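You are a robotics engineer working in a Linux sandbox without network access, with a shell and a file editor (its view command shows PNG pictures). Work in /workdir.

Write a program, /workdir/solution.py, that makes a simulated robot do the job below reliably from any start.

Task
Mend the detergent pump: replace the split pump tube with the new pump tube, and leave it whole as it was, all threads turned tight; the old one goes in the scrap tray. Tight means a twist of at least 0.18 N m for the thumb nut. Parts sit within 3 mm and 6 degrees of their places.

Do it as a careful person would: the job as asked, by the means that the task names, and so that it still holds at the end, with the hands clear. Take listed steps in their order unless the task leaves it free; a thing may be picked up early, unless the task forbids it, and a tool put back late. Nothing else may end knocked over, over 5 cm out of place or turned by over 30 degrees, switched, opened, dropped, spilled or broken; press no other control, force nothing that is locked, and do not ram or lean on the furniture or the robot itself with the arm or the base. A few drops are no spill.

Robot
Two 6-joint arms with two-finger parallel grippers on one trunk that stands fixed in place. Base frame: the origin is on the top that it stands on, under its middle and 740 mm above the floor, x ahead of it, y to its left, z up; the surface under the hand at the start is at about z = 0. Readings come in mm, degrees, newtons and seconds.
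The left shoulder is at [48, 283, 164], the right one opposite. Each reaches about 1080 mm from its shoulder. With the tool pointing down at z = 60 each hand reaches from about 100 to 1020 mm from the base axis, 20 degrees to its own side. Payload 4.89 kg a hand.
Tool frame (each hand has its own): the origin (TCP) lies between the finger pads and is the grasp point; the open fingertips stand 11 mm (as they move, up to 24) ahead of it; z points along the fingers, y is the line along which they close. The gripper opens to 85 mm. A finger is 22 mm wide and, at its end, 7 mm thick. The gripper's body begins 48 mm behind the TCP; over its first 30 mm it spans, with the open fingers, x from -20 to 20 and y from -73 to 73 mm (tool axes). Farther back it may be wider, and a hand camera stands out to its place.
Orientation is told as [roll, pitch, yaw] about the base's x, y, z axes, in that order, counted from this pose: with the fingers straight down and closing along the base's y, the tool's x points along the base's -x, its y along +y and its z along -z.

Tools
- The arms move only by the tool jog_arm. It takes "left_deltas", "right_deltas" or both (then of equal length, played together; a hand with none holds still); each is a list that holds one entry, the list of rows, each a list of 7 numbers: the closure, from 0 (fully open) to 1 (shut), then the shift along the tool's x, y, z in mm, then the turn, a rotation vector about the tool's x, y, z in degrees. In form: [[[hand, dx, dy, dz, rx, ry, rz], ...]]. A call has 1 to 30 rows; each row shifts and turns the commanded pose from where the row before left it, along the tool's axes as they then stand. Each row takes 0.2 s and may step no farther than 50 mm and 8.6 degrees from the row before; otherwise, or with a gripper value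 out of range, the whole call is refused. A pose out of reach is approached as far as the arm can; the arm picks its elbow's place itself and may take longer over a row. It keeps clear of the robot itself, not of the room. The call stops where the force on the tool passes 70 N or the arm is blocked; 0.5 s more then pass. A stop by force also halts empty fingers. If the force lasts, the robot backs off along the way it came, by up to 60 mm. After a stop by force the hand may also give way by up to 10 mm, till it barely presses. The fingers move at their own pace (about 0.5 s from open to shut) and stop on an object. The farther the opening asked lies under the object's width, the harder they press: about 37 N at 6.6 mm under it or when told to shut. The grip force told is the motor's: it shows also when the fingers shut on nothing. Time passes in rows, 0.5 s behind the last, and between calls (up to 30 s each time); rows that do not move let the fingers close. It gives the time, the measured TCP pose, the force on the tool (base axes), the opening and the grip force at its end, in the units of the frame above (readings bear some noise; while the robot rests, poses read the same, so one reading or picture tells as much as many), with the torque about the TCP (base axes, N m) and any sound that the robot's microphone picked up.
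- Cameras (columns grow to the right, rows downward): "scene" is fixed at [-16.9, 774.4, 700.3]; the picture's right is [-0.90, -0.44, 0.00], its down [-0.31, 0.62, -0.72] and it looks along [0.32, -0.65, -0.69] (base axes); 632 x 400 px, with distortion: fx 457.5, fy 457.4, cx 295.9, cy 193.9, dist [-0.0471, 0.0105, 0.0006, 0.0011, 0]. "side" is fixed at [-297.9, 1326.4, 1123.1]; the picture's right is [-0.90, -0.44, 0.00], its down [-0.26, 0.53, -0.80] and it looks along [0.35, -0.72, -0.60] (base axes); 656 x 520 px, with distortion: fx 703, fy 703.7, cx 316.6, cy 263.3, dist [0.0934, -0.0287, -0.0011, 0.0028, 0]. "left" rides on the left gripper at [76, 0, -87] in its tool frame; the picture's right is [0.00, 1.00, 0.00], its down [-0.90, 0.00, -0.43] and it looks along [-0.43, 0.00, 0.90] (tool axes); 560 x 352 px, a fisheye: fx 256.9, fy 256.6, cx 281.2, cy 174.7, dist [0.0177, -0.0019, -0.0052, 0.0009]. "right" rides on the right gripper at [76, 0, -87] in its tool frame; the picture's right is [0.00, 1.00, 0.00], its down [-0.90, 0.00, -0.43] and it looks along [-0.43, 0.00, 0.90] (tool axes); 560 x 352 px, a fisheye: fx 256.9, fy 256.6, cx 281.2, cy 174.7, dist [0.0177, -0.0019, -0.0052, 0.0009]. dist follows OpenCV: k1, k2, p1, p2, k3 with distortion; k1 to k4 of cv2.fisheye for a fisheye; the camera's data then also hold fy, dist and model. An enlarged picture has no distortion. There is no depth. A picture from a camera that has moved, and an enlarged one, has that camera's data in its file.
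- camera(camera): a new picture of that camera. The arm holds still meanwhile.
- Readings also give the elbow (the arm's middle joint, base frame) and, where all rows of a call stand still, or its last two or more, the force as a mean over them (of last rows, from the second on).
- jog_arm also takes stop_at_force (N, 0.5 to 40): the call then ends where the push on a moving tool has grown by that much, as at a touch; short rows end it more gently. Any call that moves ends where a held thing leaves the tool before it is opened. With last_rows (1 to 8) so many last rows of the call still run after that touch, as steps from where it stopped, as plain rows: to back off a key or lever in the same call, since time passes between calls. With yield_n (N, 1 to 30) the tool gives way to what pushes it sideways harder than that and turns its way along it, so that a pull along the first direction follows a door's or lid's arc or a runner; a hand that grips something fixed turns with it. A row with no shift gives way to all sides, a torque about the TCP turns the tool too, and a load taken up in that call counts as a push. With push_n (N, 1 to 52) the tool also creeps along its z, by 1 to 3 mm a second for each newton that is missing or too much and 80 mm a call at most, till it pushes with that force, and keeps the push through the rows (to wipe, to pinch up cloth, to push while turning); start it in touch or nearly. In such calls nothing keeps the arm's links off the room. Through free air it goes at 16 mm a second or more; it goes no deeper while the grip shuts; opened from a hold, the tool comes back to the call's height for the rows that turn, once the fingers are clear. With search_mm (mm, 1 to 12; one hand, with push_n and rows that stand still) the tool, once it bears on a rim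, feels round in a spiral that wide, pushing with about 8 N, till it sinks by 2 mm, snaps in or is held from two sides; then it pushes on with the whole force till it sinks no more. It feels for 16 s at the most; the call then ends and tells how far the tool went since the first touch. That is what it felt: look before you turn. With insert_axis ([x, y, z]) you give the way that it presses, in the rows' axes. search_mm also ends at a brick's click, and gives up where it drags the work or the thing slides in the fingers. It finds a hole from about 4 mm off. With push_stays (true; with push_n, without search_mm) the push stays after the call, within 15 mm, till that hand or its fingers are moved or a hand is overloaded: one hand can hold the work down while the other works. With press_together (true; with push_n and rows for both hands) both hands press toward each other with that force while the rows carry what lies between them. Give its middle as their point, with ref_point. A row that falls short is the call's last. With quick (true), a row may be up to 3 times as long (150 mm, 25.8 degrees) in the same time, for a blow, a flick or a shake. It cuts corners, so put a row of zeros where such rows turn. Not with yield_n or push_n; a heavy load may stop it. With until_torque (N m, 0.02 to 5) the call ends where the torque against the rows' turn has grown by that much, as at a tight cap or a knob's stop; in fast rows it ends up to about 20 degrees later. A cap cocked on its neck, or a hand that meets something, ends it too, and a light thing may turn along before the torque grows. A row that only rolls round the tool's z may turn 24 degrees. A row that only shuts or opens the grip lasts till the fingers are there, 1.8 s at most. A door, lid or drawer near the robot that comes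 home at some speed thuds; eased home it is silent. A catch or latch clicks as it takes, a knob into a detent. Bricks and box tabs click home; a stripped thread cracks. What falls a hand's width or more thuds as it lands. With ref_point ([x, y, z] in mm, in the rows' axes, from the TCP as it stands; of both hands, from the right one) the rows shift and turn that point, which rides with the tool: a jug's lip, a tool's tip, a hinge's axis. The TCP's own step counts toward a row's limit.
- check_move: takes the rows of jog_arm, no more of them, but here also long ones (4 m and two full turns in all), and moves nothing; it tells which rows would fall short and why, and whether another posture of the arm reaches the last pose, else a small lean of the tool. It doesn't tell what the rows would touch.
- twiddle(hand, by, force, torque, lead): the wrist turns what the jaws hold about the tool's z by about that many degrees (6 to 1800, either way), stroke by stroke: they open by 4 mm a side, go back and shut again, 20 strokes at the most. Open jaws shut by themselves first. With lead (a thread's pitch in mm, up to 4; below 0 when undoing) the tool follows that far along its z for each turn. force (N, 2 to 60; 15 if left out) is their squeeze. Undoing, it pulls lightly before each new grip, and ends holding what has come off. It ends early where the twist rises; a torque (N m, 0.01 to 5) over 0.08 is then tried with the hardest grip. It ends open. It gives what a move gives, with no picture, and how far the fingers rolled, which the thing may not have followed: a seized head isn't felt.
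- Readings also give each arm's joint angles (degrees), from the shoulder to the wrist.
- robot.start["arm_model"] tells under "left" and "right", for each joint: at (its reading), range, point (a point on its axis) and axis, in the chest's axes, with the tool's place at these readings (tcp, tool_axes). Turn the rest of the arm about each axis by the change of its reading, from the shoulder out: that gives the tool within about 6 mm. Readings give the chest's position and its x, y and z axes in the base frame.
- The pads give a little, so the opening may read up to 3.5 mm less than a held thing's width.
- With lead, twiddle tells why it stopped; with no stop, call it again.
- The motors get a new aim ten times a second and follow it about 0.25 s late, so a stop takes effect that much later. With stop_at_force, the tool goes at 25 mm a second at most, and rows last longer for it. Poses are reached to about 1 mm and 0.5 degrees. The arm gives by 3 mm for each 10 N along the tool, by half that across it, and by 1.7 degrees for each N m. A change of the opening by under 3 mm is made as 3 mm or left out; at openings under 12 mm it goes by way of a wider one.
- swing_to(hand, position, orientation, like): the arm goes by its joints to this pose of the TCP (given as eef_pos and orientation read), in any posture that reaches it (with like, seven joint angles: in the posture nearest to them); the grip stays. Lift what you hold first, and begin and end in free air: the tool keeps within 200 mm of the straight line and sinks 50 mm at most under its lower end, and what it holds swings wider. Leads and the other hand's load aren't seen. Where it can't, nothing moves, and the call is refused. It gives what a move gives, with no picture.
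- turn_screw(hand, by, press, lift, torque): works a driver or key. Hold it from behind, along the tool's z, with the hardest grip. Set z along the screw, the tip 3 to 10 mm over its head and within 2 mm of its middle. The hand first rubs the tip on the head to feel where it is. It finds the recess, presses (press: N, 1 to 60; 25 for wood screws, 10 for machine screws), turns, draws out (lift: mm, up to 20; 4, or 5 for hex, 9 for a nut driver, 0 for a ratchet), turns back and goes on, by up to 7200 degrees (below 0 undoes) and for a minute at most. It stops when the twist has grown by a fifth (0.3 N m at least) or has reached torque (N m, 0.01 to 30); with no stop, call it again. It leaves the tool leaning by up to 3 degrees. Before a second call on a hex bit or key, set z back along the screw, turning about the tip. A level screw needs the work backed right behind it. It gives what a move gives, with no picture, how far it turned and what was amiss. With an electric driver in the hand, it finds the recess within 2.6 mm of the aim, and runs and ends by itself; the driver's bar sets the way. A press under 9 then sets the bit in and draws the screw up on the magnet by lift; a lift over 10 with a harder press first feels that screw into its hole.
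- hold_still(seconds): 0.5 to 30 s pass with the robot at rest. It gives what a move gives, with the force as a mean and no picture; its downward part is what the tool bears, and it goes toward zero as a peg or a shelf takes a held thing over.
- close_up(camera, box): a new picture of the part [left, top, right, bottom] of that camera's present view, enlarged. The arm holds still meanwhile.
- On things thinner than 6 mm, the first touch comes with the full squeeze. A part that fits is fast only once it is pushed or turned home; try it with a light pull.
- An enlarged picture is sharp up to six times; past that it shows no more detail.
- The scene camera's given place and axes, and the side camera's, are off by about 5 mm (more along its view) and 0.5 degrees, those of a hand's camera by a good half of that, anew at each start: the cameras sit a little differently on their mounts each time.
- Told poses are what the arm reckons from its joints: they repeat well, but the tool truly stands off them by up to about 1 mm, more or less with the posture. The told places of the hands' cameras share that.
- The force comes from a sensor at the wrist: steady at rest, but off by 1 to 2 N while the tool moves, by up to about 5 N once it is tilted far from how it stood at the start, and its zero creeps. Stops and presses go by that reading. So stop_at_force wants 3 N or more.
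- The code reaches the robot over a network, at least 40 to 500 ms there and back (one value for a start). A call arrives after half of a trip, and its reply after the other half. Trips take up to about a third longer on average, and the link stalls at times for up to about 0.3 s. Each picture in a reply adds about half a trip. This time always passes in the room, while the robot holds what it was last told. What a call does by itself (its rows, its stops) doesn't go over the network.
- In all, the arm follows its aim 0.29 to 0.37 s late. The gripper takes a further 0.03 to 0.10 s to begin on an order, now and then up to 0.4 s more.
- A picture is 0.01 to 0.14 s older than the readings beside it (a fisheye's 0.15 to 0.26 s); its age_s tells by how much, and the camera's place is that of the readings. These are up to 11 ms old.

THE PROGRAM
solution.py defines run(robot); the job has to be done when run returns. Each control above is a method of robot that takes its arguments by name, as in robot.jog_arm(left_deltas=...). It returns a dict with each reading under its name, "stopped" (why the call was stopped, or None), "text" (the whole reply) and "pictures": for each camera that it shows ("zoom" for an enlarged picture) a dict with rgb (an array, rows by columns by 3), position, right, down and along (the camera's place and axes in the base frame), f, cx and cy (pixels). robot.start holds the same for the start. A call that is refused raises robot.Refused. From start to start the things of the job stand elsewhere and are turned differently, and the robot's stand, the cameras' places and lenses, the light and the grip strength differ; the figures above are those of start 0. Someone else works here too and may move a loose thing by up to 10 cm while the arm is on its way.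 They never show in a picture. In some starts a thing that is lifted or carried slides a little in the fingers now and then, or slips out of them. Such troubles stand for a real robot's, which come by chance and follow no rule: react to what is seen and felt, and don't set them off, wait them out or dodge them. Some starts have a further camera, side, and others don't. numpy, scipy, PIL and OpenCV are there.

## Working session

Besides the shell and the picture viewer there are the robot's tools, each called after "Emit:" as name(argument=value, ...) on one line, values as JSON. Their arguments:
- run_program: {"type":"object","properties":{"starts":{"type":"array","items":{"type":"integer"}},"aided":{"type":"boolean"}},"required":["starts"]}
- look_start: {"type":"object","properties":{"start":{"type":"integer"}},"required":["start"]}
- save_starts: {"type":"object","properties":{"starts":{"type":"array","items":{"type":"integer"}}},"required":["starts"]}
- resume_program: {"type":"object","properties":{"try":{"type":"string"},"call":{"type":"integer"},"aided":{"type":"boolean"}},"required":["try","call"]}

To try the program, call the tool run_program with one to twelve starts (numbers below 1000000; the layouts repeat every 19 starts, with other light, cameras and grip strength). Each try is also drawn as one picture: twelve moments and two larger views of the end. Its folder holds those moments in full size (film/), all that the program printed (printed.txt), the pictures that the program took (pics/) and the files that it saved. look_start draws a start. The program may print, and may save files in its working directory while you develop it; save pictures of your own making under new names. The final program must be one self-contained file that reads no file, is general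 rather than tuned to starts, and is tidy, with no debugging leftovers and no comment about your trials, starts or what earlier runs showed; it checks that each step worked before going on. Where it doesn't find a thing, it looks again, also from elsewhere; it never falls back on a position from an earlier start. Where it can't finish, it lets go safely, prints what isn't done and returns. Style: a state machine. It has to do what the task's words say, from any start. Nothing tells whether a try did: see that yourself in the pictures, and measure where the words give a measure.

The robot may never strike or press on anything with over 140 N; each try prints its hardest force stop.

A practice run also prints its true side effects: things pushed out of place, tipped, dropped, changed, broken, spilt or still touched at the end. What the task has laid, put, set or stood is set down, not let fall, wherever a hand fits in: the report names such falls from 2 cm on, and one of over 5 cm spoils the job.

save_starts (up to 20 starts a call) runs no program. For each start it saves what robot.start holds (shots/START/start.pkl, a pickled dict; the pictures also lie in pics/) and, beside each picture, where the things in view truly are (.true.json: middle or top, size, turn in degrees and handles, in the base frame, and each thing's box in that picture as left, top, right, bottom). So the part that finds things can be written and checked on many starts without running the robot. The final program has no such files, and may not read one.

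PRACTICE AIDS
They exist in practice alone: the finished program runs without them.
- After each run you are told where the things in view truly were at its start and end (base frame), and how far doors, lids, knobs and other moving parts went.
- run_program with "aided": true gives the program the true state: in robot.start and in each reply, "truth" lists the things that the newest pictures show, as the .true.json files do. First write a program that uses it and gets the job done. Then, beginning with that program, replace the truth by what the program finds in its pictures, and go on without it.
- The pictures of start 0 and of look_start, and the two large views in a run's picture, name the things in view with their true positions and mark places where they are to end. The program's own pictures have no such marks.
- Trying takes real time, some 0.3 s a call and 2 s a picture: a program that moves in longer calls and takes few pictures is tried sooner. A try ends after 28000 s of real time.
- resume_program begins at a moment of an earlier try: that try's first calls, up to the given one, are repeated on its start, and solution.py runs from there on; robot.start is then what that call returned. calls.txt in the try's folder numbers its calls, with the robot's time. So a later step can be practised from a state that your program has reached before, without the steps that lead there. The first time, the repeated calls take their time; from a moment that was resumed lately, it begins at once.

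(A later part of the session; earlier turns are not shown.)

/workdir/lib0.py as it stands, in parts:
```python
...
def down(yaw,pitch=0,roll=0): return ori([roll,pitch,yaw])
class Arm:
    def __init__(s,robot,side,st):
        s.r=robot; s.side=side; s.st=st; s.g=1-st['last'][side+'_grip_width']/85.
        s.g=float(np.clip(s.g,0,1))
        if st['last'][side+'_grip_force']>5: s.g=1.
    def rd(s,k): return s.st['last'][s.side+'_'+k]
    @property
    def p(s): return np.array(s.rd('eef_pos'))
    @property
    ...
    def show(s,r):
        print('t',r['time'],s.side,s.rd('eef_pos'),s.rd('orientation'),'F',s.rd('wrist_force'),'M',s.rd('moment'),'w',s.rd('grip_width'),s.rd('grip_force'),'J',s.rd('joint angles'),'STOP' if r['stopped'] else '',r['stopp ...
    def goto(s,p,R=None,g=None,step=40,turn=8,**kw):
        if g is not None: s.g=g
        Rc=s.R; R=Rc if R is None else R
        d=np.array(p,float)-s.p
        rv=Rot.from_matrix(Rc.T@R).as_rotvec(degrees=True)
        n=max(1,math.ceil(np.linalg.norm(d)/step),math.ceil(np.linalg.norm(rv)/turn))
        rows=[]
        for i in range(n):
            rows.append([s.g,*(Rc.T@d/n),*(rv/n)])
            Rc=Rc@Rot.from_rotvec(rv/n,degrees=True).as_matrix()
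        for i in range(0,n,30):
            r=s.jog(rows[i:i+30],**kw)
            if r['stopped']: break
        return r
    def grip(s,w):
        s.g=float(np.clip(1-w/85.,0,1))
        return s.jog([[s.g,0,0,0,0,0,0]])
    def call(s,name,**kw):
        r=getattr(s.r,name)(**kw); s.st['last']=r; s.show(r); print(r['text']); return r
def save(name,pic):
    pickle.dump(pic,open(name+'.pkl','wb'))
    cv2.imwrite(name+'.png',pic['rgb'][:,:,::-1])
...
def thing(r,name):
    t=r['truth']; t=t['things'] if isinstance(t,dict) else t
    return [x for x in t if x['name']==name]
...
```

View /workdir/v/a.png

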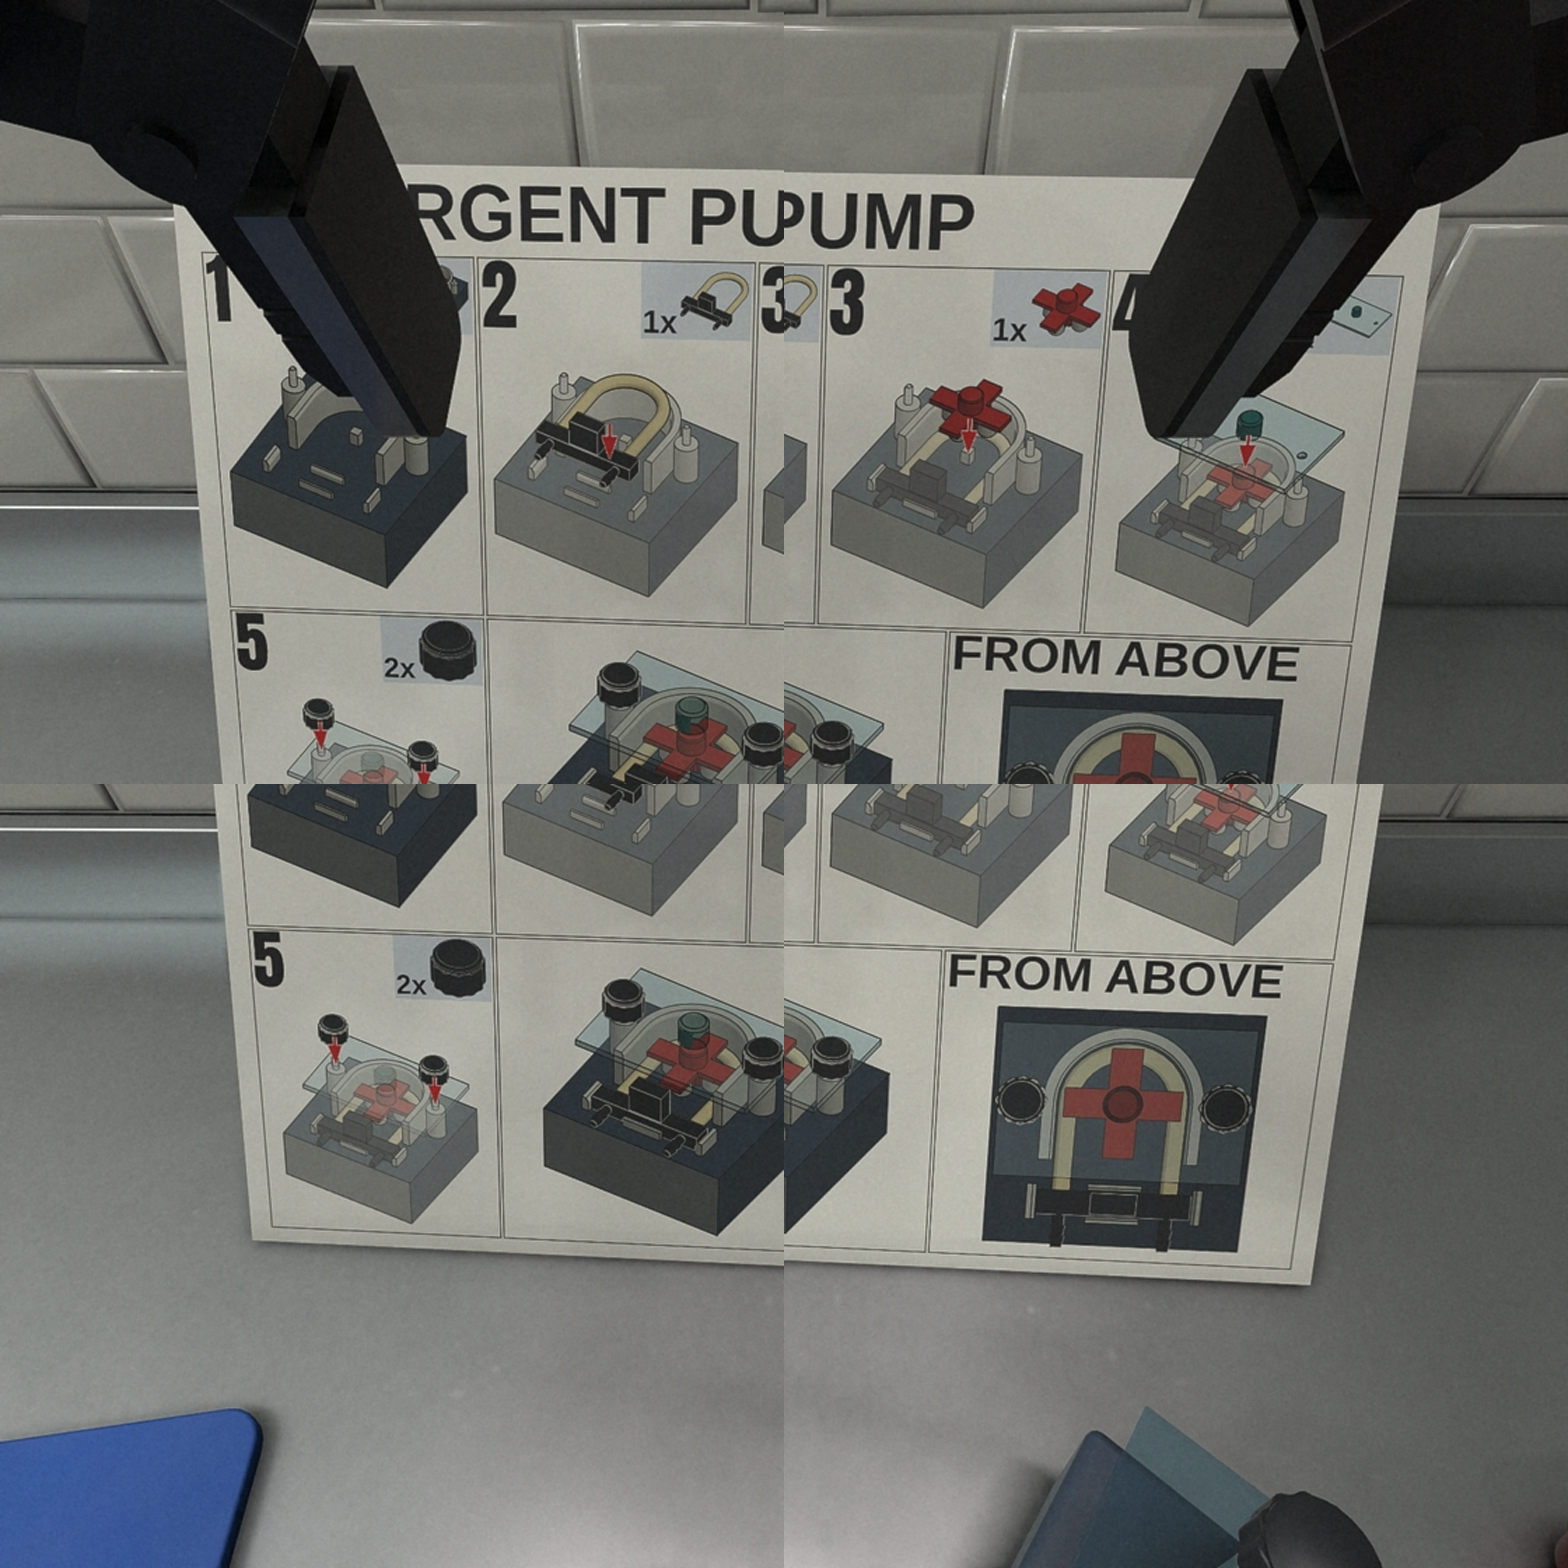

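View /workdir/v/b.png

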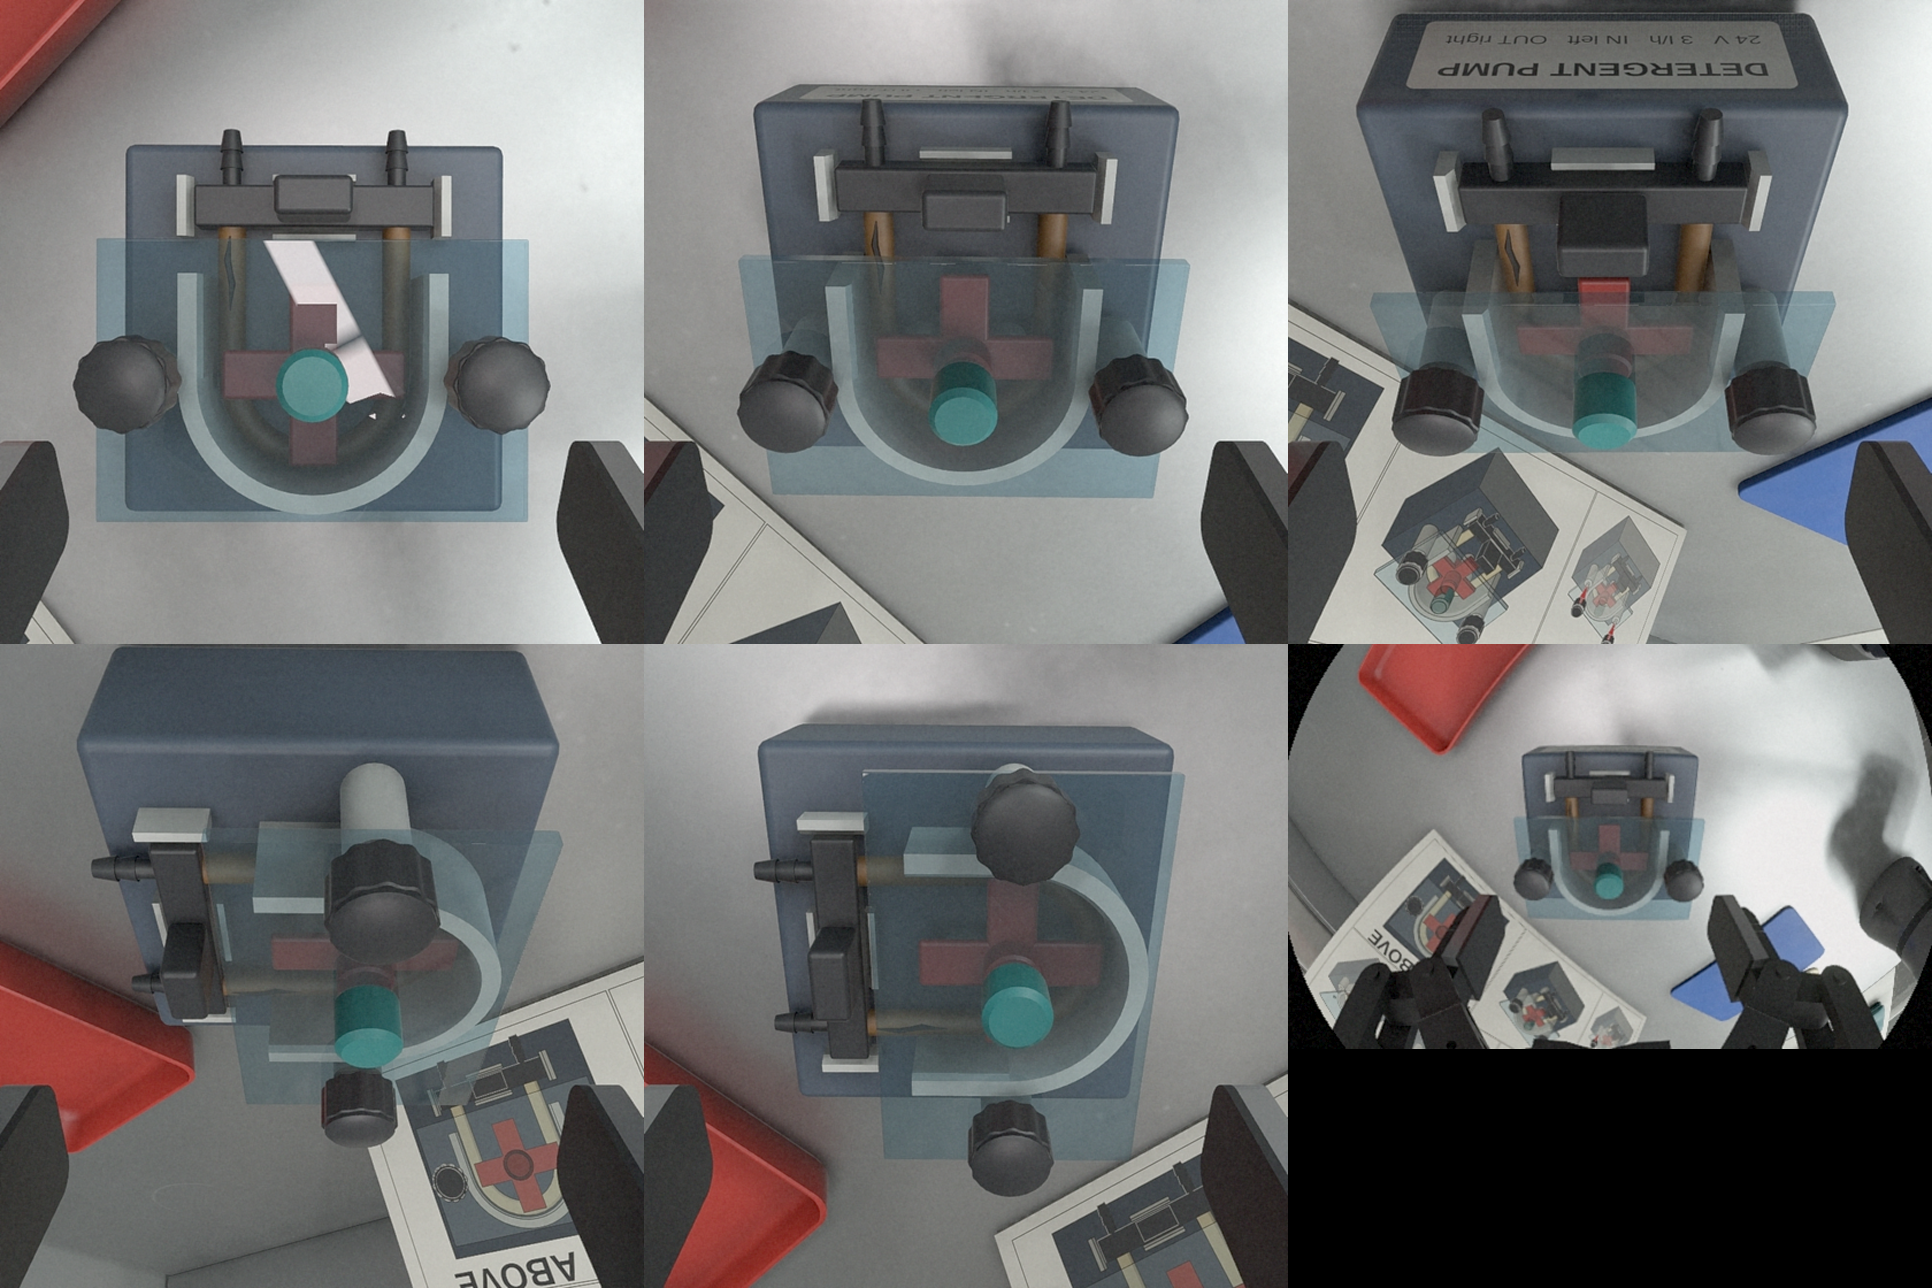

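View /workdir/v/c.png

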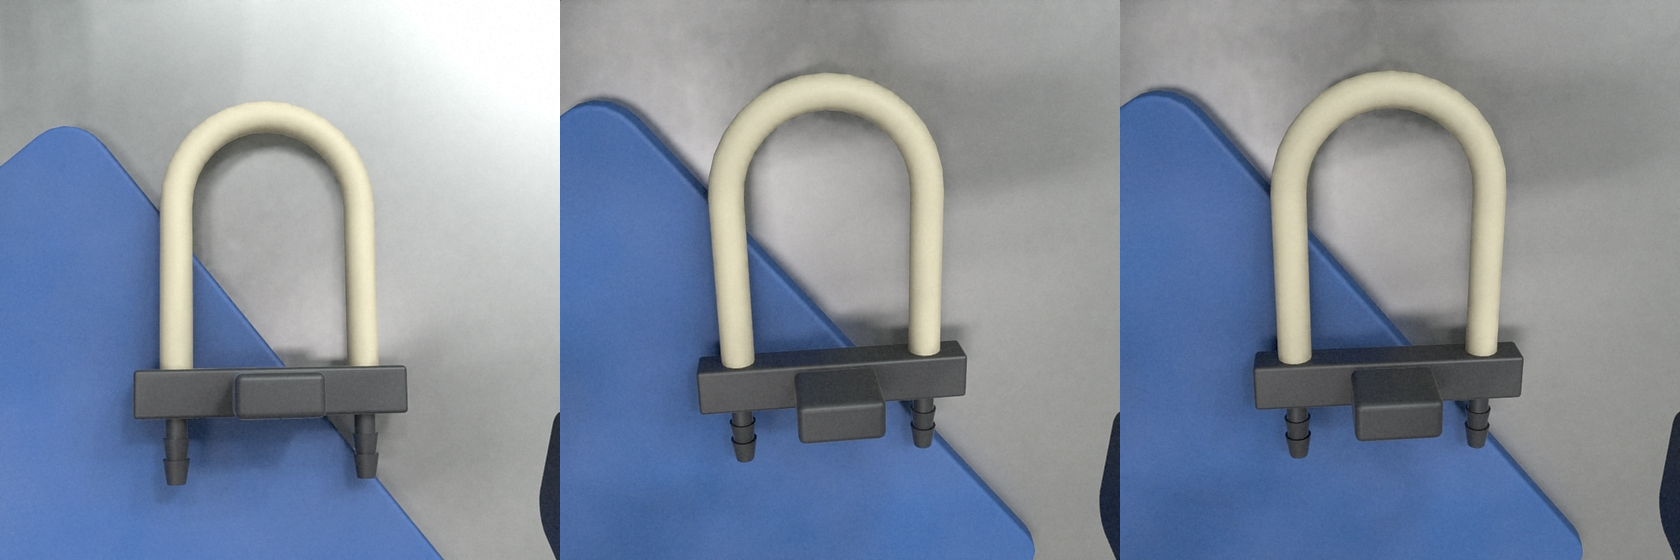

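```bash
cd /workdir && python3 -c "
import pickle,numpy as np,cv2
ims=[]
for i in range(20):
    s=pickle.load(open(f'shots/{i}/start.pkl','rb'))
    im=cv2.resize(s['pictures']['side']['rgb'],(394,312),interpolation=cv2.INTER_AREA).copy()
    cv2.putText(im,str(i),(5,25),0,1,(255,255,0),2)
    ims.append(im)
    print(i,s['right_joint angles'],s['right_elbow'],s['left_joint angles'], s['pictures']['left']['dist'], s['pictures']['left']['cx'])
cv2.imwrite(f'v/sides.png',np.vstack([np.hstack(ims[j*5:j*5+5]) for j in range(4)])[:,:,::-1])
"
python3 - <<'E'
s=open('/workdir/lib0.py').read()
s=s.replace("""        if st['last'][side+'_grip_force']>5: s.g=1.
""","""        if st['last'][side+'_grip_force']>5: s.g=1.
        s.sync()
    def sync(s): s.cp,s.cR=s.p,s.R
""")
s=s.replace("""        Rc=s.R; R=Rc if R is None else R
        d=np.array(p,float)-s.p""","""        Rc=s.cR; R=Rc if R is None else R
        d=np.array(p,float)-s.cp
        s.cp,s.cR=np.array(p,float),R""")
s=s.replace("""            if r['stopped']: break""","""            if r['stopped']:
                s.sync(); break""")
s=s.replace("print(r['text']); return r","print(r['text'].split('chest axes')[1][60:]); return r")
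s=s.replace("'stopped','truth'))","'stopped','truth','left joints','right joints'))")
open('/workdir/lib0.py','w').write(s)
E
cat > e2.py <<'E'
def run(robot):
    st={'last':robot.start}
    L=Arm(robot,'left',st); Rr=Arm(robot,'right',st)
    L.goto(L.p+[-60,0,70])
    Rr.goto(Rr.p+[0,0,220])
    L.goto([400,200,300],down(0))
    L.call('hold_still',seconds=0.5)
    L.call('hold_still',seconds=1)
    for w in (85,40,26,18,0):
        L.grip(w)
        L.goto([420,130,35])
        L.goto([420,130,5],step=1,stop_at_force=4)
        L.call('hold_still',seconds=0.5)
        L.goto([420,130,35])
    L.goto([420,130,180])
    L.grip(42)
    nuts=thing(robot.start,'thumb nut')
    n=nuts[0]['centre']
    L.goto([n[0],n[1],170])
    L.goto([n[0],n[1],120],step=20)
    L.call('hold_still',seconds=0.5)
    save('n0',robot.camera(camera='left')['pictures']['left'])
    r=L.call('twiddle',hand='left',by=-720,force=20,torque=0.6,lead=-1.5)
    print(r['text'])
    r=robot.camera(camera='left'); save('n1',r['pictures']['left']); print(r['truth'])
E
cat lib0.py e2.py > solution.py
```

```text
0 [11.4, 1.8, 0.0, 91.8, 93.5, 90.0, 11.4] [72.0, -410.0, 589.1] [5.0, 7.6, 0.0, 94.0, 101.6, 90.0, 5.0] [ 0.0177 -0.0019 -0.0052  0.0009] 281.2
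1 [10.9, 2.1, 0.0, 98.7, 100.7, 90.0, 10.8] [74.0, -410.1, 589.0] [4.5, -4.1, 0.0, 105.4, 101.4, 89.9, 4.6] [ 0.0177 -0.0019 -0.0052  0.0009] 281.2
2 [7.9, -1.8, 0.0, 89.4, 87.6, 90.0, 7.9] [45.9, -414.9, 589.0] [-0.2, -9.6, 0.0, 95.8, 86.4, 90.0, -0.2] [ 0.0177 -0.0019 -0.0052  0.0009] 281.2
3 [35.0, 14.6, 0.0, 78.7, 93.3, 90.0, 34.9] [144.0, -353.1, 574.8] [-24.2, -1.4, 0.0, 92.6, 91.2, 90.1, -24.2] [ 0.0177 -0.0019 -0.0052  0.0009] 281.2
4 [-27.5, -12.1, 0.0, 110.8, 98.7, 90.0, -27.6] [-16.2, -373.0, 580.0] [18.5, 23.2, 0.0, 71.5, 94.7, 90.0, 18.5] [ 0.0177 -0.0019 -0.0052  0.0009] 281.2
5 [2.5, 10.2, 0.0, 88.3, 98.5, 90.0, 2.5] [134.9, -410.0, 581.8] [17.0, 7.6, 0.0, 83.9, 91.5, 90.0, 17.0] [ 0.0177 -0.0019 -0.0052  0.0009] 281.2
6 [22.7, 14.4, 0.0, 82.2, 96.6, 90.0, 22.7] [155.1, -372.9, 576.0] [-10.6, -6.5, 0.0, 96.9, 90.4, 90.0, -10.5] [ 0.0177 -0.0019 -0.0052  0.0009] 281.2
7 [25.0, 17.0, 0.0, 79.2, 96.1, 90.0, 25.0] [169.9, -361.1, 569.9] [-17.8, 1.8, 0.0, 94.1, 96.0, 90.0, -17.9] [ 0.0177 -0.0019 -0.0052  0.0009] 281.2
8 [5.9, -3.8, 0.0, 95.1, 91.3, 90.0, 5.9] [31.0, -416.1, 588.1] [8.9, -0.3, 0.0, 98.2, 97.8, 90.0, 8.9] [ 0.0177 -0.0019 -0.0052  0.0009] 281.2
9 [30.0, 8.6, 0.0, 79.2, 87.8, 90.0, 30.0] [112.0, -381.9, 583.9] [-31.1, -12.6, 0.0, 112.9, 100.2, 90.0, -31.1] [ 0.0177 -0.0019 -0.0052  0.0009] 281.2
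10 [-10.9, -8.7, 0.0, 105.4, 96.7, 90.0, -10.9] [-1.9, -401.1, 584.2] [20.0, 11.0, 0.0, 81.0, 91.9, 90.2, 20.1] [ 0.0177 -0.0019 -0.0052  0.0009] 281.2
11 [9.1, -0.7, 0.0, 91.2, 90.7, 90.0, 9.1] [54.0, -414.1, 589.0] [16.6, 7.2, 0.0, 83.5, 90.8, 90.0, 16.6] [ 0.0177 -0.0019 -0.0052  0.0009] 281.2
12 [7.6, -1.9, 0.0, 97.2, 95.2, 90.0, 7.6] [45.1, -414.9, 588.8] [6.7, 8.8, 0.0, 90.8, 99.5, 90.0, 6.7] [ 0.0177 -0.0019 -0.0052  0.0009] 281.2
13 [-0.3, -9.7, 0.0, 100.2, 90.6, 89.9, -0.3] [-10.9, -413.2, 583.2] [10.4, 7.9, 0.0, 90.4, 98.4, 89.9, 10.5] [ 0.0177 -0.0019 -0.0052  0.0009] 281.2
14 [-3.3, -6.3, 0.0, 105.5, 99.2, 90.0, -3.3] [14.0, -410.2, 586.1] [8.7, 10.3, 0.0, 81.2, 91.5, 90.0, 8.7] [ 0.0177 -0.0019 -0.0052  0.0009] 281.2
15 [18.0, 9.5, 0.0, 90.0, 99.4, 90.0, 18.0] [124.0, -392.0, 583.1] [0.6, -3.4, 0.0, 99.5, 96.1, 90.0, 0.5] [ 0.0177 -0.0019 -0.0052  0.0009] 281.2
16 [14.7, 6.0, 0.0, 94.3, 100.2, 90.0, 14.7] [101.0, -401.9, 587.0] [1.1, 9.5, 0.0, 88.3, 97.8, 90.0, 1.2] [ 0.0177 -0.0019 -0.0052  0.0009] 281.2
17 [24.9, 16.6, 0.0, 75.8, 92.4, 90.0, 24.9] [167.0, -361.9, 571.0] [-18.3, 10.2, 0.0, 90.2, 100.5, 90.0, -18.2] [ 0.0177 -0.0019 -0.0052  0.0009] 281.2
18 [0.4, -8.9, 0.0, 96.8, 87.8, 90.0, 0.4] [-6.0, -413.0, 583.8] [22.6, 0.1, 0.0, 86.3, 86.4, 90.0, 22.6] [ 0.0177 -0.0019 -0.0052  0.0009] 281.2
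19 [3.3, 3.5, 0.0, 97.6, 101.2, 90.0, 3.3] [86.2, -412.1, 587.9] [15.0, 6.5, 0.0, 94.3, 100.7, 90.0, 15.0] [ 0.0177 -0.0019 -0.0052  0.0009] 281.2
```

Emit:
run_program(starts=[7], aided=true)

```text
start 7: the program ran to its end; ended at 127 s after 38 calls; force stops 0; side effects: none; picture: runs/003_start7/film.png
truly, at the start (base frame, mm): pump body middle [261.0, 111.0, 53.0], turned -90.0 degrees; new pump tube middle [230.0, 361.0, 24.0], turned -119.0 degrees; pump rotor middle [276.0, 111.0, 73.0], turned -90.0 degrees; pump cover middle [276.0, 111.0, 100.0], turned -90.0 degrees; thumb nut middle [276.0, 163.0, 103.0], turned -90.0 degrees; thumb nut middle [276.0, 59.0, 103.0], turned -90.0 degrees; split pump tube middle [252.0, 111.0, 74.0], turned -90.0 degrees; scrap top [334.0, -213.0, 4.0], turned -116.0 degrees; pump leaflet middle [608.0, 70.0, 133.0], turned -90.0 degrees; scrap tray middle [334.0, -213.0, 15.0], turned -116.0 degrees; spares board middle [332.0, 361.0, 4.0], turned -93.0 degrees
truly, at the end (base frame, mm): pump body middle [260.0, 111.0, 53.0], turned -90.0 degrees; new pump tube middle [230.0, 361.0, 24.0], turned -119.0 degrees; pump rotor middle [275.0, 112.0, 73.0], turned -90.0 degrees; pump cover middle [275.0, 111.0, 100.0], turned -90.0 degrees; thumb nut middle [275.0, 163.0, 105.0], turned -90.0 degrees; thumb nut middle [275.0, 59.0, 103.0], turned -90.0 degrees; split pump tube middle [252.0, 112.0, 74.0], turned -90.0 degrees; scrap top [334.0, -213.0, 4.0], turned -116.0 degrees; spares board middle [332.0, 361.0, 4.0], turned -93.0 degrees; pump leaflet middle [608.0, 70.0, 133.0], turned -90.0 degrees; scrap tray middle [334.0, -213.0, 15.0], turned -116.0 degrees


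t 126.4 left [275.0, 163.5, 122.9] [-0.9, -0.3, -0.5] F [-0.1, 0.1, 0.0] M [-0.03, -0.01, 0.02] w 40.6 0.0 J [25.9, -18.0, 0.0, 139.5, 122.1, 89.4, 25.5]   {'fingers rolled': -720.0, 'strokes': 6}
s rolled: -720.0
strokes: 6
time: 126.4
left_eef_pos: [275.0, 163.5, 122.9]
left_orientation: [-0.9, -0.3, -0.5]
left_wrist_force: [-0.1, 0.1, 0.0]
left_mean force: [-0.02, 0.13, -0.24]
left_moment: [-0.03, -0.01, 0.02]
left_grip_width: 40.6
left_grip_force: 0.0
left_joint angles: [25.9, -18.0, 0.0, 139.5, 122.1, 89.4, 25.5]
left_elbow: [-61.1, 471.0, 568.0]
right_eef_pos: [558.8, -38.9, 505.5]
right_orientation: [0.0, 0.0, 0.0]
right_wrist_force: [-0.3, -0.4, 0.1]
right_mean force: [-0.21, -0.26, 0.13]
right_moment: [0.06, -0.05, 0.0]
right_grip_width: 85.1
right_grip_force: 0.1
right_joint angles: [25.0, 24.1, 0.0, 35.9, 60.0, 90.0, 25.0]
right_elbow: [214.3, -340.1, 551.9]
chest position: [-0.0, -0.1, 164.0]
chest axes: [[1.0, 0.0, 0.0], [0.0, 1.0, 0.0], [0.0, 0.0, 1.0]]
fingers rolled: -720.0
strokes: 6
[{'name': 'pump body', 'centre': [260.0, 111.0, 53.0], 'size': [134.0, 130.0, 105.0], 'yaw': -90.0, 'tilt': 0, 'foot_top_z': [0.0, 105.0]}, {'name': 'new pump tube', 'centre': [230.0, 361.0, 24.0], 'size': [80.0, 116.0, 35.0], 'yaw': -119.0, 'tilt': 1, 'foot_top_z': [6.0, 42.0]}, {'name': 'pump rotor', 'centre': [275.0, 112.0, 73.0], 'size': [60.0, 60.0, 29.0], 'yaw': -90.0, 'tilt': 0, 'foot_top_z': [58.0, 87.0]}, {'name': 'pump cover', 'centre': [275.0, 111.0, 100.0], 'size': [128.0, 84.0, 22.0], 'yaw': -90.0, 'tilt': 0, 'foot_top_z': [89.0, 111.0]}, {'name': 'thumb nut', 'centre': [275.0, 163.0, 105.0], 'size': [27.0, 26.0, 18.0], 'yaw': -90.0, 'tilt': 0, 'foot_top_z': [96.0, 114.0]}, {'name': 'thumb nut', 'centre': [275.0, 59.0, 103.0], 'size': [27.0, 26.0, 18.0], 'yaw':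 -90.0, 'tilt': 0, 'foot_top_z': [94.0, 112.0]}, {'name': 'split pump tube', 'centre': [252.0, 112.0, 74.0], 'size': [80.0, 116.0, 35.0], 'yaw': -90.0, 'tilt': 1, 'foot_top_z': [56.0, 92.0]}, {'name': 'scrap', 'top': [334.0, -213.0, 4.0], 'size': [138.0, 178.0], 'yaw': -116.0}, {'name': 'spares board', 'centre': [332.0, 361.0, 4.0], 'size': [160.0, 220.0, 8.0], 'yaw': -93.0, 'tilt': 0, 'foot_top_z': [0.0, 8.0]}, {'name': 'pump leaflet', 'centre': [608.0, 70.0, 133.0], 'size': [420.0, 193.0, 265.0], 'yaw': -90.0, 'tilt': 0, 'foot_top_z': [0.0, 265.0]}, {'name': 'scrap tray', 'centre': [334.0, -213.0, 15.0], 'size': [150.0, 190.0, 30.0], 'yaw': -116.0, 'tilt': 0, 'foot_top_z': [0.0, 30.0]}]
```

View /workdir/v/sides.png

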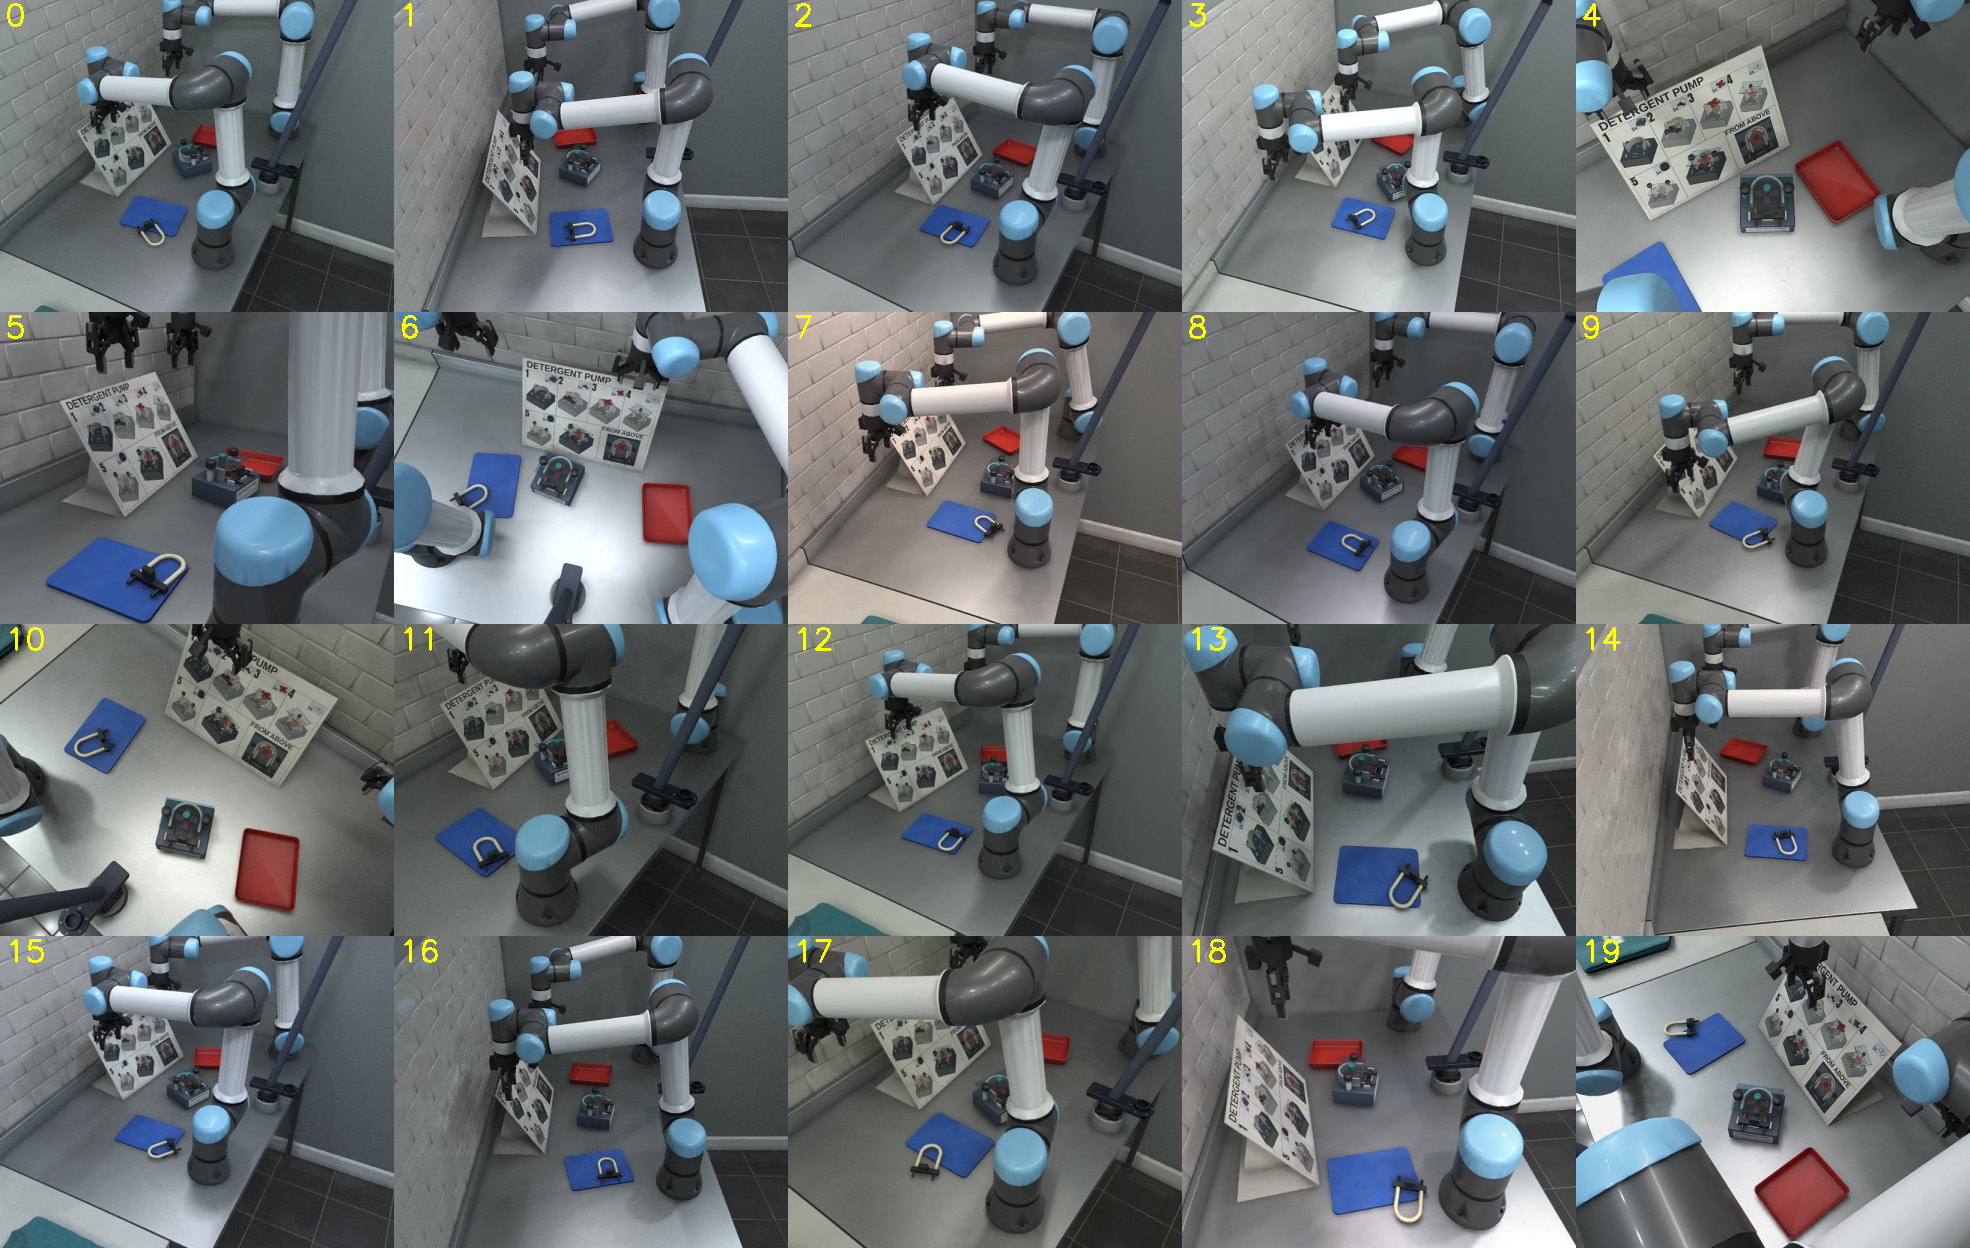

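```bash
cd /workdir && grep '^t ' runs/003_start7/printed.txt | cut -c1-330
```

```text
t 1.5 left [520.5, 446.2, 375.9] [0.0, -0.2, -0.1] F [-0.2, 0.1, -0.2] M [0.0, -0.03, 0.0] w 85.1 0.1 J [-20.2, -6.8, 0.0, 92.1, 85.5, 89.9, -20.2]   {}
t 3.6 right [558.3, -38.9, 506.2] [0.1, -0.1, 0.0] F [0.0, -0.2, -0.4] M [0.02, 0.0, -0.01] w 85.1 0.2 J [25.1, 24.0, 0.0, 36.1, 60.2, 90.0, 25.0]   {}
t 6.2 left [400.0, 199.4, 300.0] [0.2, 0.0, 0.0] F [0.1, 0.1, 0.0] M [-0.02, 0.02, 0.02] w 85.1 0.1 J [13.8, -14.7, 0.0, 109.6, 94.8, 90.2, 13.7]   {}
t 7.4 left [400.3, 199.9, 300.2] [0.0, 0.0, -0.1] F [-0.2, 0.0, -0.1] M [0.0, -0.03, 0.01] w 85.1 0.1 J [13.6, -14.8, 0.0, 109.6, 94.8, 90.0, 13.5]   {}
t 9.2 left [400.3, 199.9, 300.2] [0.0, 0.0, -0.1] F [0.2, 0.3, 0.2] M [-0.04, 0.03, 0.02] w 85.1 0.3 J [13.6, -14.8, 0.0, 109.6, 94.8, 90.0, 13.5]   {}
t 10.3 left [400.3, 199.9, 300.2] [0.0, 0.0, -0.1] F [0.3, 0.3, -0.2] M [-0.04, 0.04, 0.02] w 85.1 0.1 J [13.6, -14.8, 0.0, 109.6, 94.8, 90.0, 13.5]   {}
t 12.6 left [419.8, 129.7, 34.4] [0.1, 0.1, -0.1] F [0.3, 0.0, -0.1] M [0.0, 0.05, 0.01] w 85.1 0.0 J [22.1, 12.6, 0.0, 127.7, 140.2, 90.0, 22.0]   {}
t 18.7 left [420.7, 129.7, 11.0] [0.0, 0.0, -0.1] F [0.3, 0.2, 0.7] M [-0.01, 0.03, -0.01] w 85.1 0.1 J [22.0, 15.9, 0.0, 128.7, 144.7, 90.0, 22.0] STOP stopped in row 26 (left hand): the force on the tool changed by as much as was asked; the commanded pose now lies on the row's line, as far along as the tool got {}
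t 20.1 left [420.7, 129.7, 11.0] [0.0, 0.0, -0.1] F [0.5, 0.1, 0.3] M [-0.01, 0.06, 0.0] w 85.1 0.3 J [22.0, 15.9, 0.0, 128.7, 144.7, 90.0, 22.0]   {}
t 21.1 left [419.8, 130.7, 34.9] [-0.1, 0.0, -0.1] F [0.0, -0.3, -0.1] M [0.04, 0.01, -0.01] w 85.1 0.1 J [21.9, 12.5, 0.0, 127.9, 140.5, 90.0, 21.8]   {}
t 22.6 left [419.8, 130.7, 34.7] [0.0, 0.0, -0.1] F [-0.2, -0.2, -0.3] M [0.03, -0.01, -0.01] w 39.7 0.0 J [21.9, 12.5, 0.0, 127.9, 140.4, 90.0, 21.8]   {}
t 23.7 left [419.8, 130.7, 34.7] [0.0, 0.0, -0.1] F [-0.1, -0.4, 0.0] M [0.05, 0.0, -0.02] w 39.7 0.1 J [21.9, 12.5, 0.0, 127.9, 140.4, 90.0, 21.8]   {}
t 27.5 left [420.6, 130.1, 22.7] [0.0, 0.0, -0.1] F [0.0, 0.0, 0.2] M [0.0, 0.0, 0.02] w 39.7 0.0 J [22.0, 14.2, 0.0, 128.4, 142.6, 90.0, 21.9] STOP stopped in row 15 (left hand): the force on the tool changed by as much as was asked; the commanded pose now lies on the row's line, as far along as the tool got {}
t 29.0 left [420.7, 130.1, 22.7] [0.0, 0.0, -0.1] F [0.0, -0.4, -0.2] M [0.05, -0.02, 0.02] w 39.7 0.0 J [22.0, 14.2, 0.0, 128.4, 142.6, 90.0, 21.9]   {}
t 30.2 left [418.9, 130.3, 34.7] [0.0, 0.0, -0.1] F [-0.1, 0.2, -0.2] M [-0.01, -0.03, -0.01] w 39.7 0.0 J [22.0, 12.5, 0.0, 128.0, 140.5, 90.0, 21.9]   {}
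t 31.6 left [419.0, 130.5, 34.7] [0.0, 0.0, -0.1] F [-0.3, 0.0, -0.2] M [0.01, -0.05, 0.0] w 25.6 0.0 J [22.0, 12.5, 0.0, 128.0, 140.4, 90.0, 21.9]   {}
t 32.6 left [419.0, 130.5, 34.7] [0.0, 0.0, -0.1] F [-0.2, 0.2, -0.3] M [-0.02, -0.04, -0.01] w 25.6 0.0 J [22.0, 12.5, 0.0, 128.0, 140.4, 90.0, 21.9]   {}
t 36.1 left [419.5, 129.9, 24.1] [0.0, 0.0, -0.1] F [0.0, 0.3, 1.0] M [-0.03, 0.0, 0.01] w 25.6 0.1 J [22.0, 14.0, 0.0, 128.4, 142.3, 90.0, 21.9] STOP stopped in row 14 (left hand): the force on the tool changed by as much as was asked; the commanded pose now lies on the row's line, as far along as the tool got {}
t 37.4 left [419.5, 129.9, 24.1] [0.0, 0.0, -0.1] F [0.1, -0.1, 0.7] M [0.03, 0.03, 0.01] w 25.6 0.1 J [22.0, 14.0, 0.0, 128.4, 142.4, 90.0, 21.9]   {}
t 38.6 left [419.5, 129.8, 34.7] [0.0, 0.0, -0.1] F [0.0, -0.2, 0.1] M [0.04, 0.0, -0.01] w 25.6 0.1 J [22.0, 12.5, 0.0, 127.9, 140.4, 90.0, 21.9]   {}
t 39.9 left [419.6, 129.7, 34.7] [0.0, 0.0, -0.1] F [0.2, -0.2, -0.3] M [0.03, 0.04, -0.02] w 17.6 0.0 J [22.0, 12.5, 0.0, 127.9, 140.4, 90.0, 21.9]   {}
t 41.0 left [419.6, 129.7, 34.7] [0.0, 0.0, -0.1] F [0.3, -0.1, -0.5] M [0.02, 0.04, 0.0] w 17.6 0.0 J [22.0, 12.5, 0.0, 127.9, 140.4, 90.0, 21.9]   {}
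t 44.5 left [419.8, 129.8, 24.1] [0.0, 0.0, -0.1] F [0.2, -0.4, 0.7] M [0.06, 0.04, 0.01] w 17.6 0.1 J [22.0, 14.0, 0.0, 128.3, 142.2, 90.0, 22.0] STOP stopped in row 13 (left hand): the force on the tool changed by as much as was asked; the commanded pose now lies on the row's line, as far along as the tool got {}
t 45.8 left [419.9, 129.7, 24.1] [0.0, 0.0, -0.1] F [-0.1, -0.5, 0.3] M [0.08, -0.02, 0.01] w 17.6 0.0 J [22.0, 14.0, 0.0, 128.3, 142.3, 90.0, 22.0]   {}
t 47.0 left [419.4, 130.6, 35.1] [-0.1, 0.0, -0.1] F [0.2, 0.0, -0.6] M [0.01, 0.01, -0.02] w 17.6 0.0 J [21.9, 12.4, 0.0, 128.0, 140.4, 89.9, 21.9]   {}
t 48.3 left [419.4, 130.6, 34.9] [0.0, 0.0, -0.1] F [0.4, 0.0, -0.5] M [-0.01, 0.05, -0.01] w 0.0 25.2 J [21.9, 12.5, 0.0, 127.9, 140.4, 90.0, 21.9]   {}
t 49.4 left [419.4, 130.6, 34.9] [0.0, 0.0, -0.1] F [0.3, 0.2, -0.4] M [-0.04, 0.02, -0.01] w 0.0 25.1 J [21.9, 12.5, 0.0, 127.9, 140.4, 90.0, 21.9]   {}
t 52.9 left [420.1, 130.1, 23.9] [0.0, 0.0, -0.1] F [0.3, -0.3, 0.6] M [0.06, 0.01, 0.01] w 0.0 24.8 J [22.0, 14.0, 0.0, 128.3, 142.3, 90.0, 21.9] STOP stopped in row 14 (left hand): the force on the tool changed by as much as was asked; the commanded pose now lies on the row's line, as far along as the tool got {}
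t 54.2 left [420.1, 130.1, 24.0] [0.0, 0.0, -0.1] F [0.0, -0.1, 0.4] M [0.04, 0.01, 0.01] w 0.0 25.2 J [22.0, 14.0, 0.0, 128.3, 142.3, 90.0, 21.9]   {}
t 55.3 left [419.9, 130.3, 35.2] [0.0, 0.0, -0.1] F [-0.2, -0.3, -0.4] M [0.05, -0.04, -0.02] w 0.0 25.0 J [22.0, 12.5, 0.0, 127.8, 140.3, 90.0, 21.9]   {}
t 57.0 left [419.2, 130.2, 180.3] [-0.1, 0.0, -0.1] F [0.2, 0.1, -0.4] M [-0.02, 0.03, -0.01] w 0.0 25.2 J [22.0, -1.8, 0.0, 117.0, 115.2, 89.9, 21.9]   {}
t 58.5 left [419.3, 130.1, 180.0] [0.0, 0.1, -0.1] F [0.0, 0.1, -0.3] M [-0.03, 0.0, -0.01] w 41.9 0.0 J [22.0, -1.8, 0.0, 117.0, 115.2, 90.0, 21.9]   {}
t 60.2 left [275.8, 162.9, 169.7] [-0.1, -0.2, -0.1] F [0.1, -0.2, 0.3] M [0.04, 0.02, 0.0] w 41.9 0.1 J [26.4, -21.5, 0.0, 133.7, 112.4, 90.0, 26.4]   {}
t 61.7 left [276.0, 162.7, 119.8] [0.0, 0.1, -0.1] F [0.0, -0.2, 0.1] M [0.03, 0.01, 0.0] w 41.9 0.1 J [26.4, -16.9, 0.0, 139.1, 122.1, 90.0, 26.3]   {}
t 63.0 left [275.9, 162.8, 119.8] [0.0, 0.0, -0.1] F [0.0, -0.1, 0.3] M [0.0, 0.0, 0.01] w 41.9 0.1 J [26.4, -17.0, 0.0, 139.1, 122.1, 90.0, 26.3]   {}
t 126.4 left [275.0, 163.5, 122.9] [-0.9, -0.3, -0.5] F [-0.1, 0.1, 0.0] M [-0.03, -0.01, 0.02] w 40.6 0.0 J [25.9, -18.0, 0.0, 139.5, 122.1, 89.4, 25.5]   {'fingers rolled': -720.0, 'strokes': 6}
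```

```bash
cd /workdir && tail -3 runs/003_start7/calls.txt; cat >> lib0.py <<'E'
def tr(robot,name=None,cam='left',only=('pump','thumb','new','split')):
    r=robot.camera(camera=cam)
    if name: save(name,r['pictures'][cam])
    for t in r['truth']:
        if t['name'].startswith(only) and 'leaflet' not in t['name']: print('   T',t['name'],t['centre'],t['yaw'],t['tilt'],t['foot_top_z'])
    return r
def zoom(robot,name,box,cam='left'):
    z=robot.close_up(camera=cam,box=[int(b) for b in box]); save(name,z['pictures']['zoom']); return z['pictures']['zoom']
E
cat > e3.py <<'E'
def run(robot):
    st={'last':robot.hold_still(seconds=0.5)}
    L=Arm(robot,'left',st); Rr=Arm(robot,'right',st)
    r=L.call('twiddle',hand='left',by=-1800,force=15,lead=-1)
    tr(robot,'n1')
    if L.rd('grip_force')<3:
        r=L.call('twiddle',hand='left',by=-1800,force=15,lead=-1)
        tr(robot,'n2')
    L.sync()
    L.g=1-(L.rd('grip_width')-3)/85
    L.goto(L.cp+[0,0,30],step=3,stop_at_force=6)
    tr(robot,'n3')
    zoom(robot,'z3',[200,130,360,300])
E
cat lib0.py e3.py > solution.py
```

```text
36 63.3 s camera
37 126.4 s twiddle
38 126.7 s camera
```

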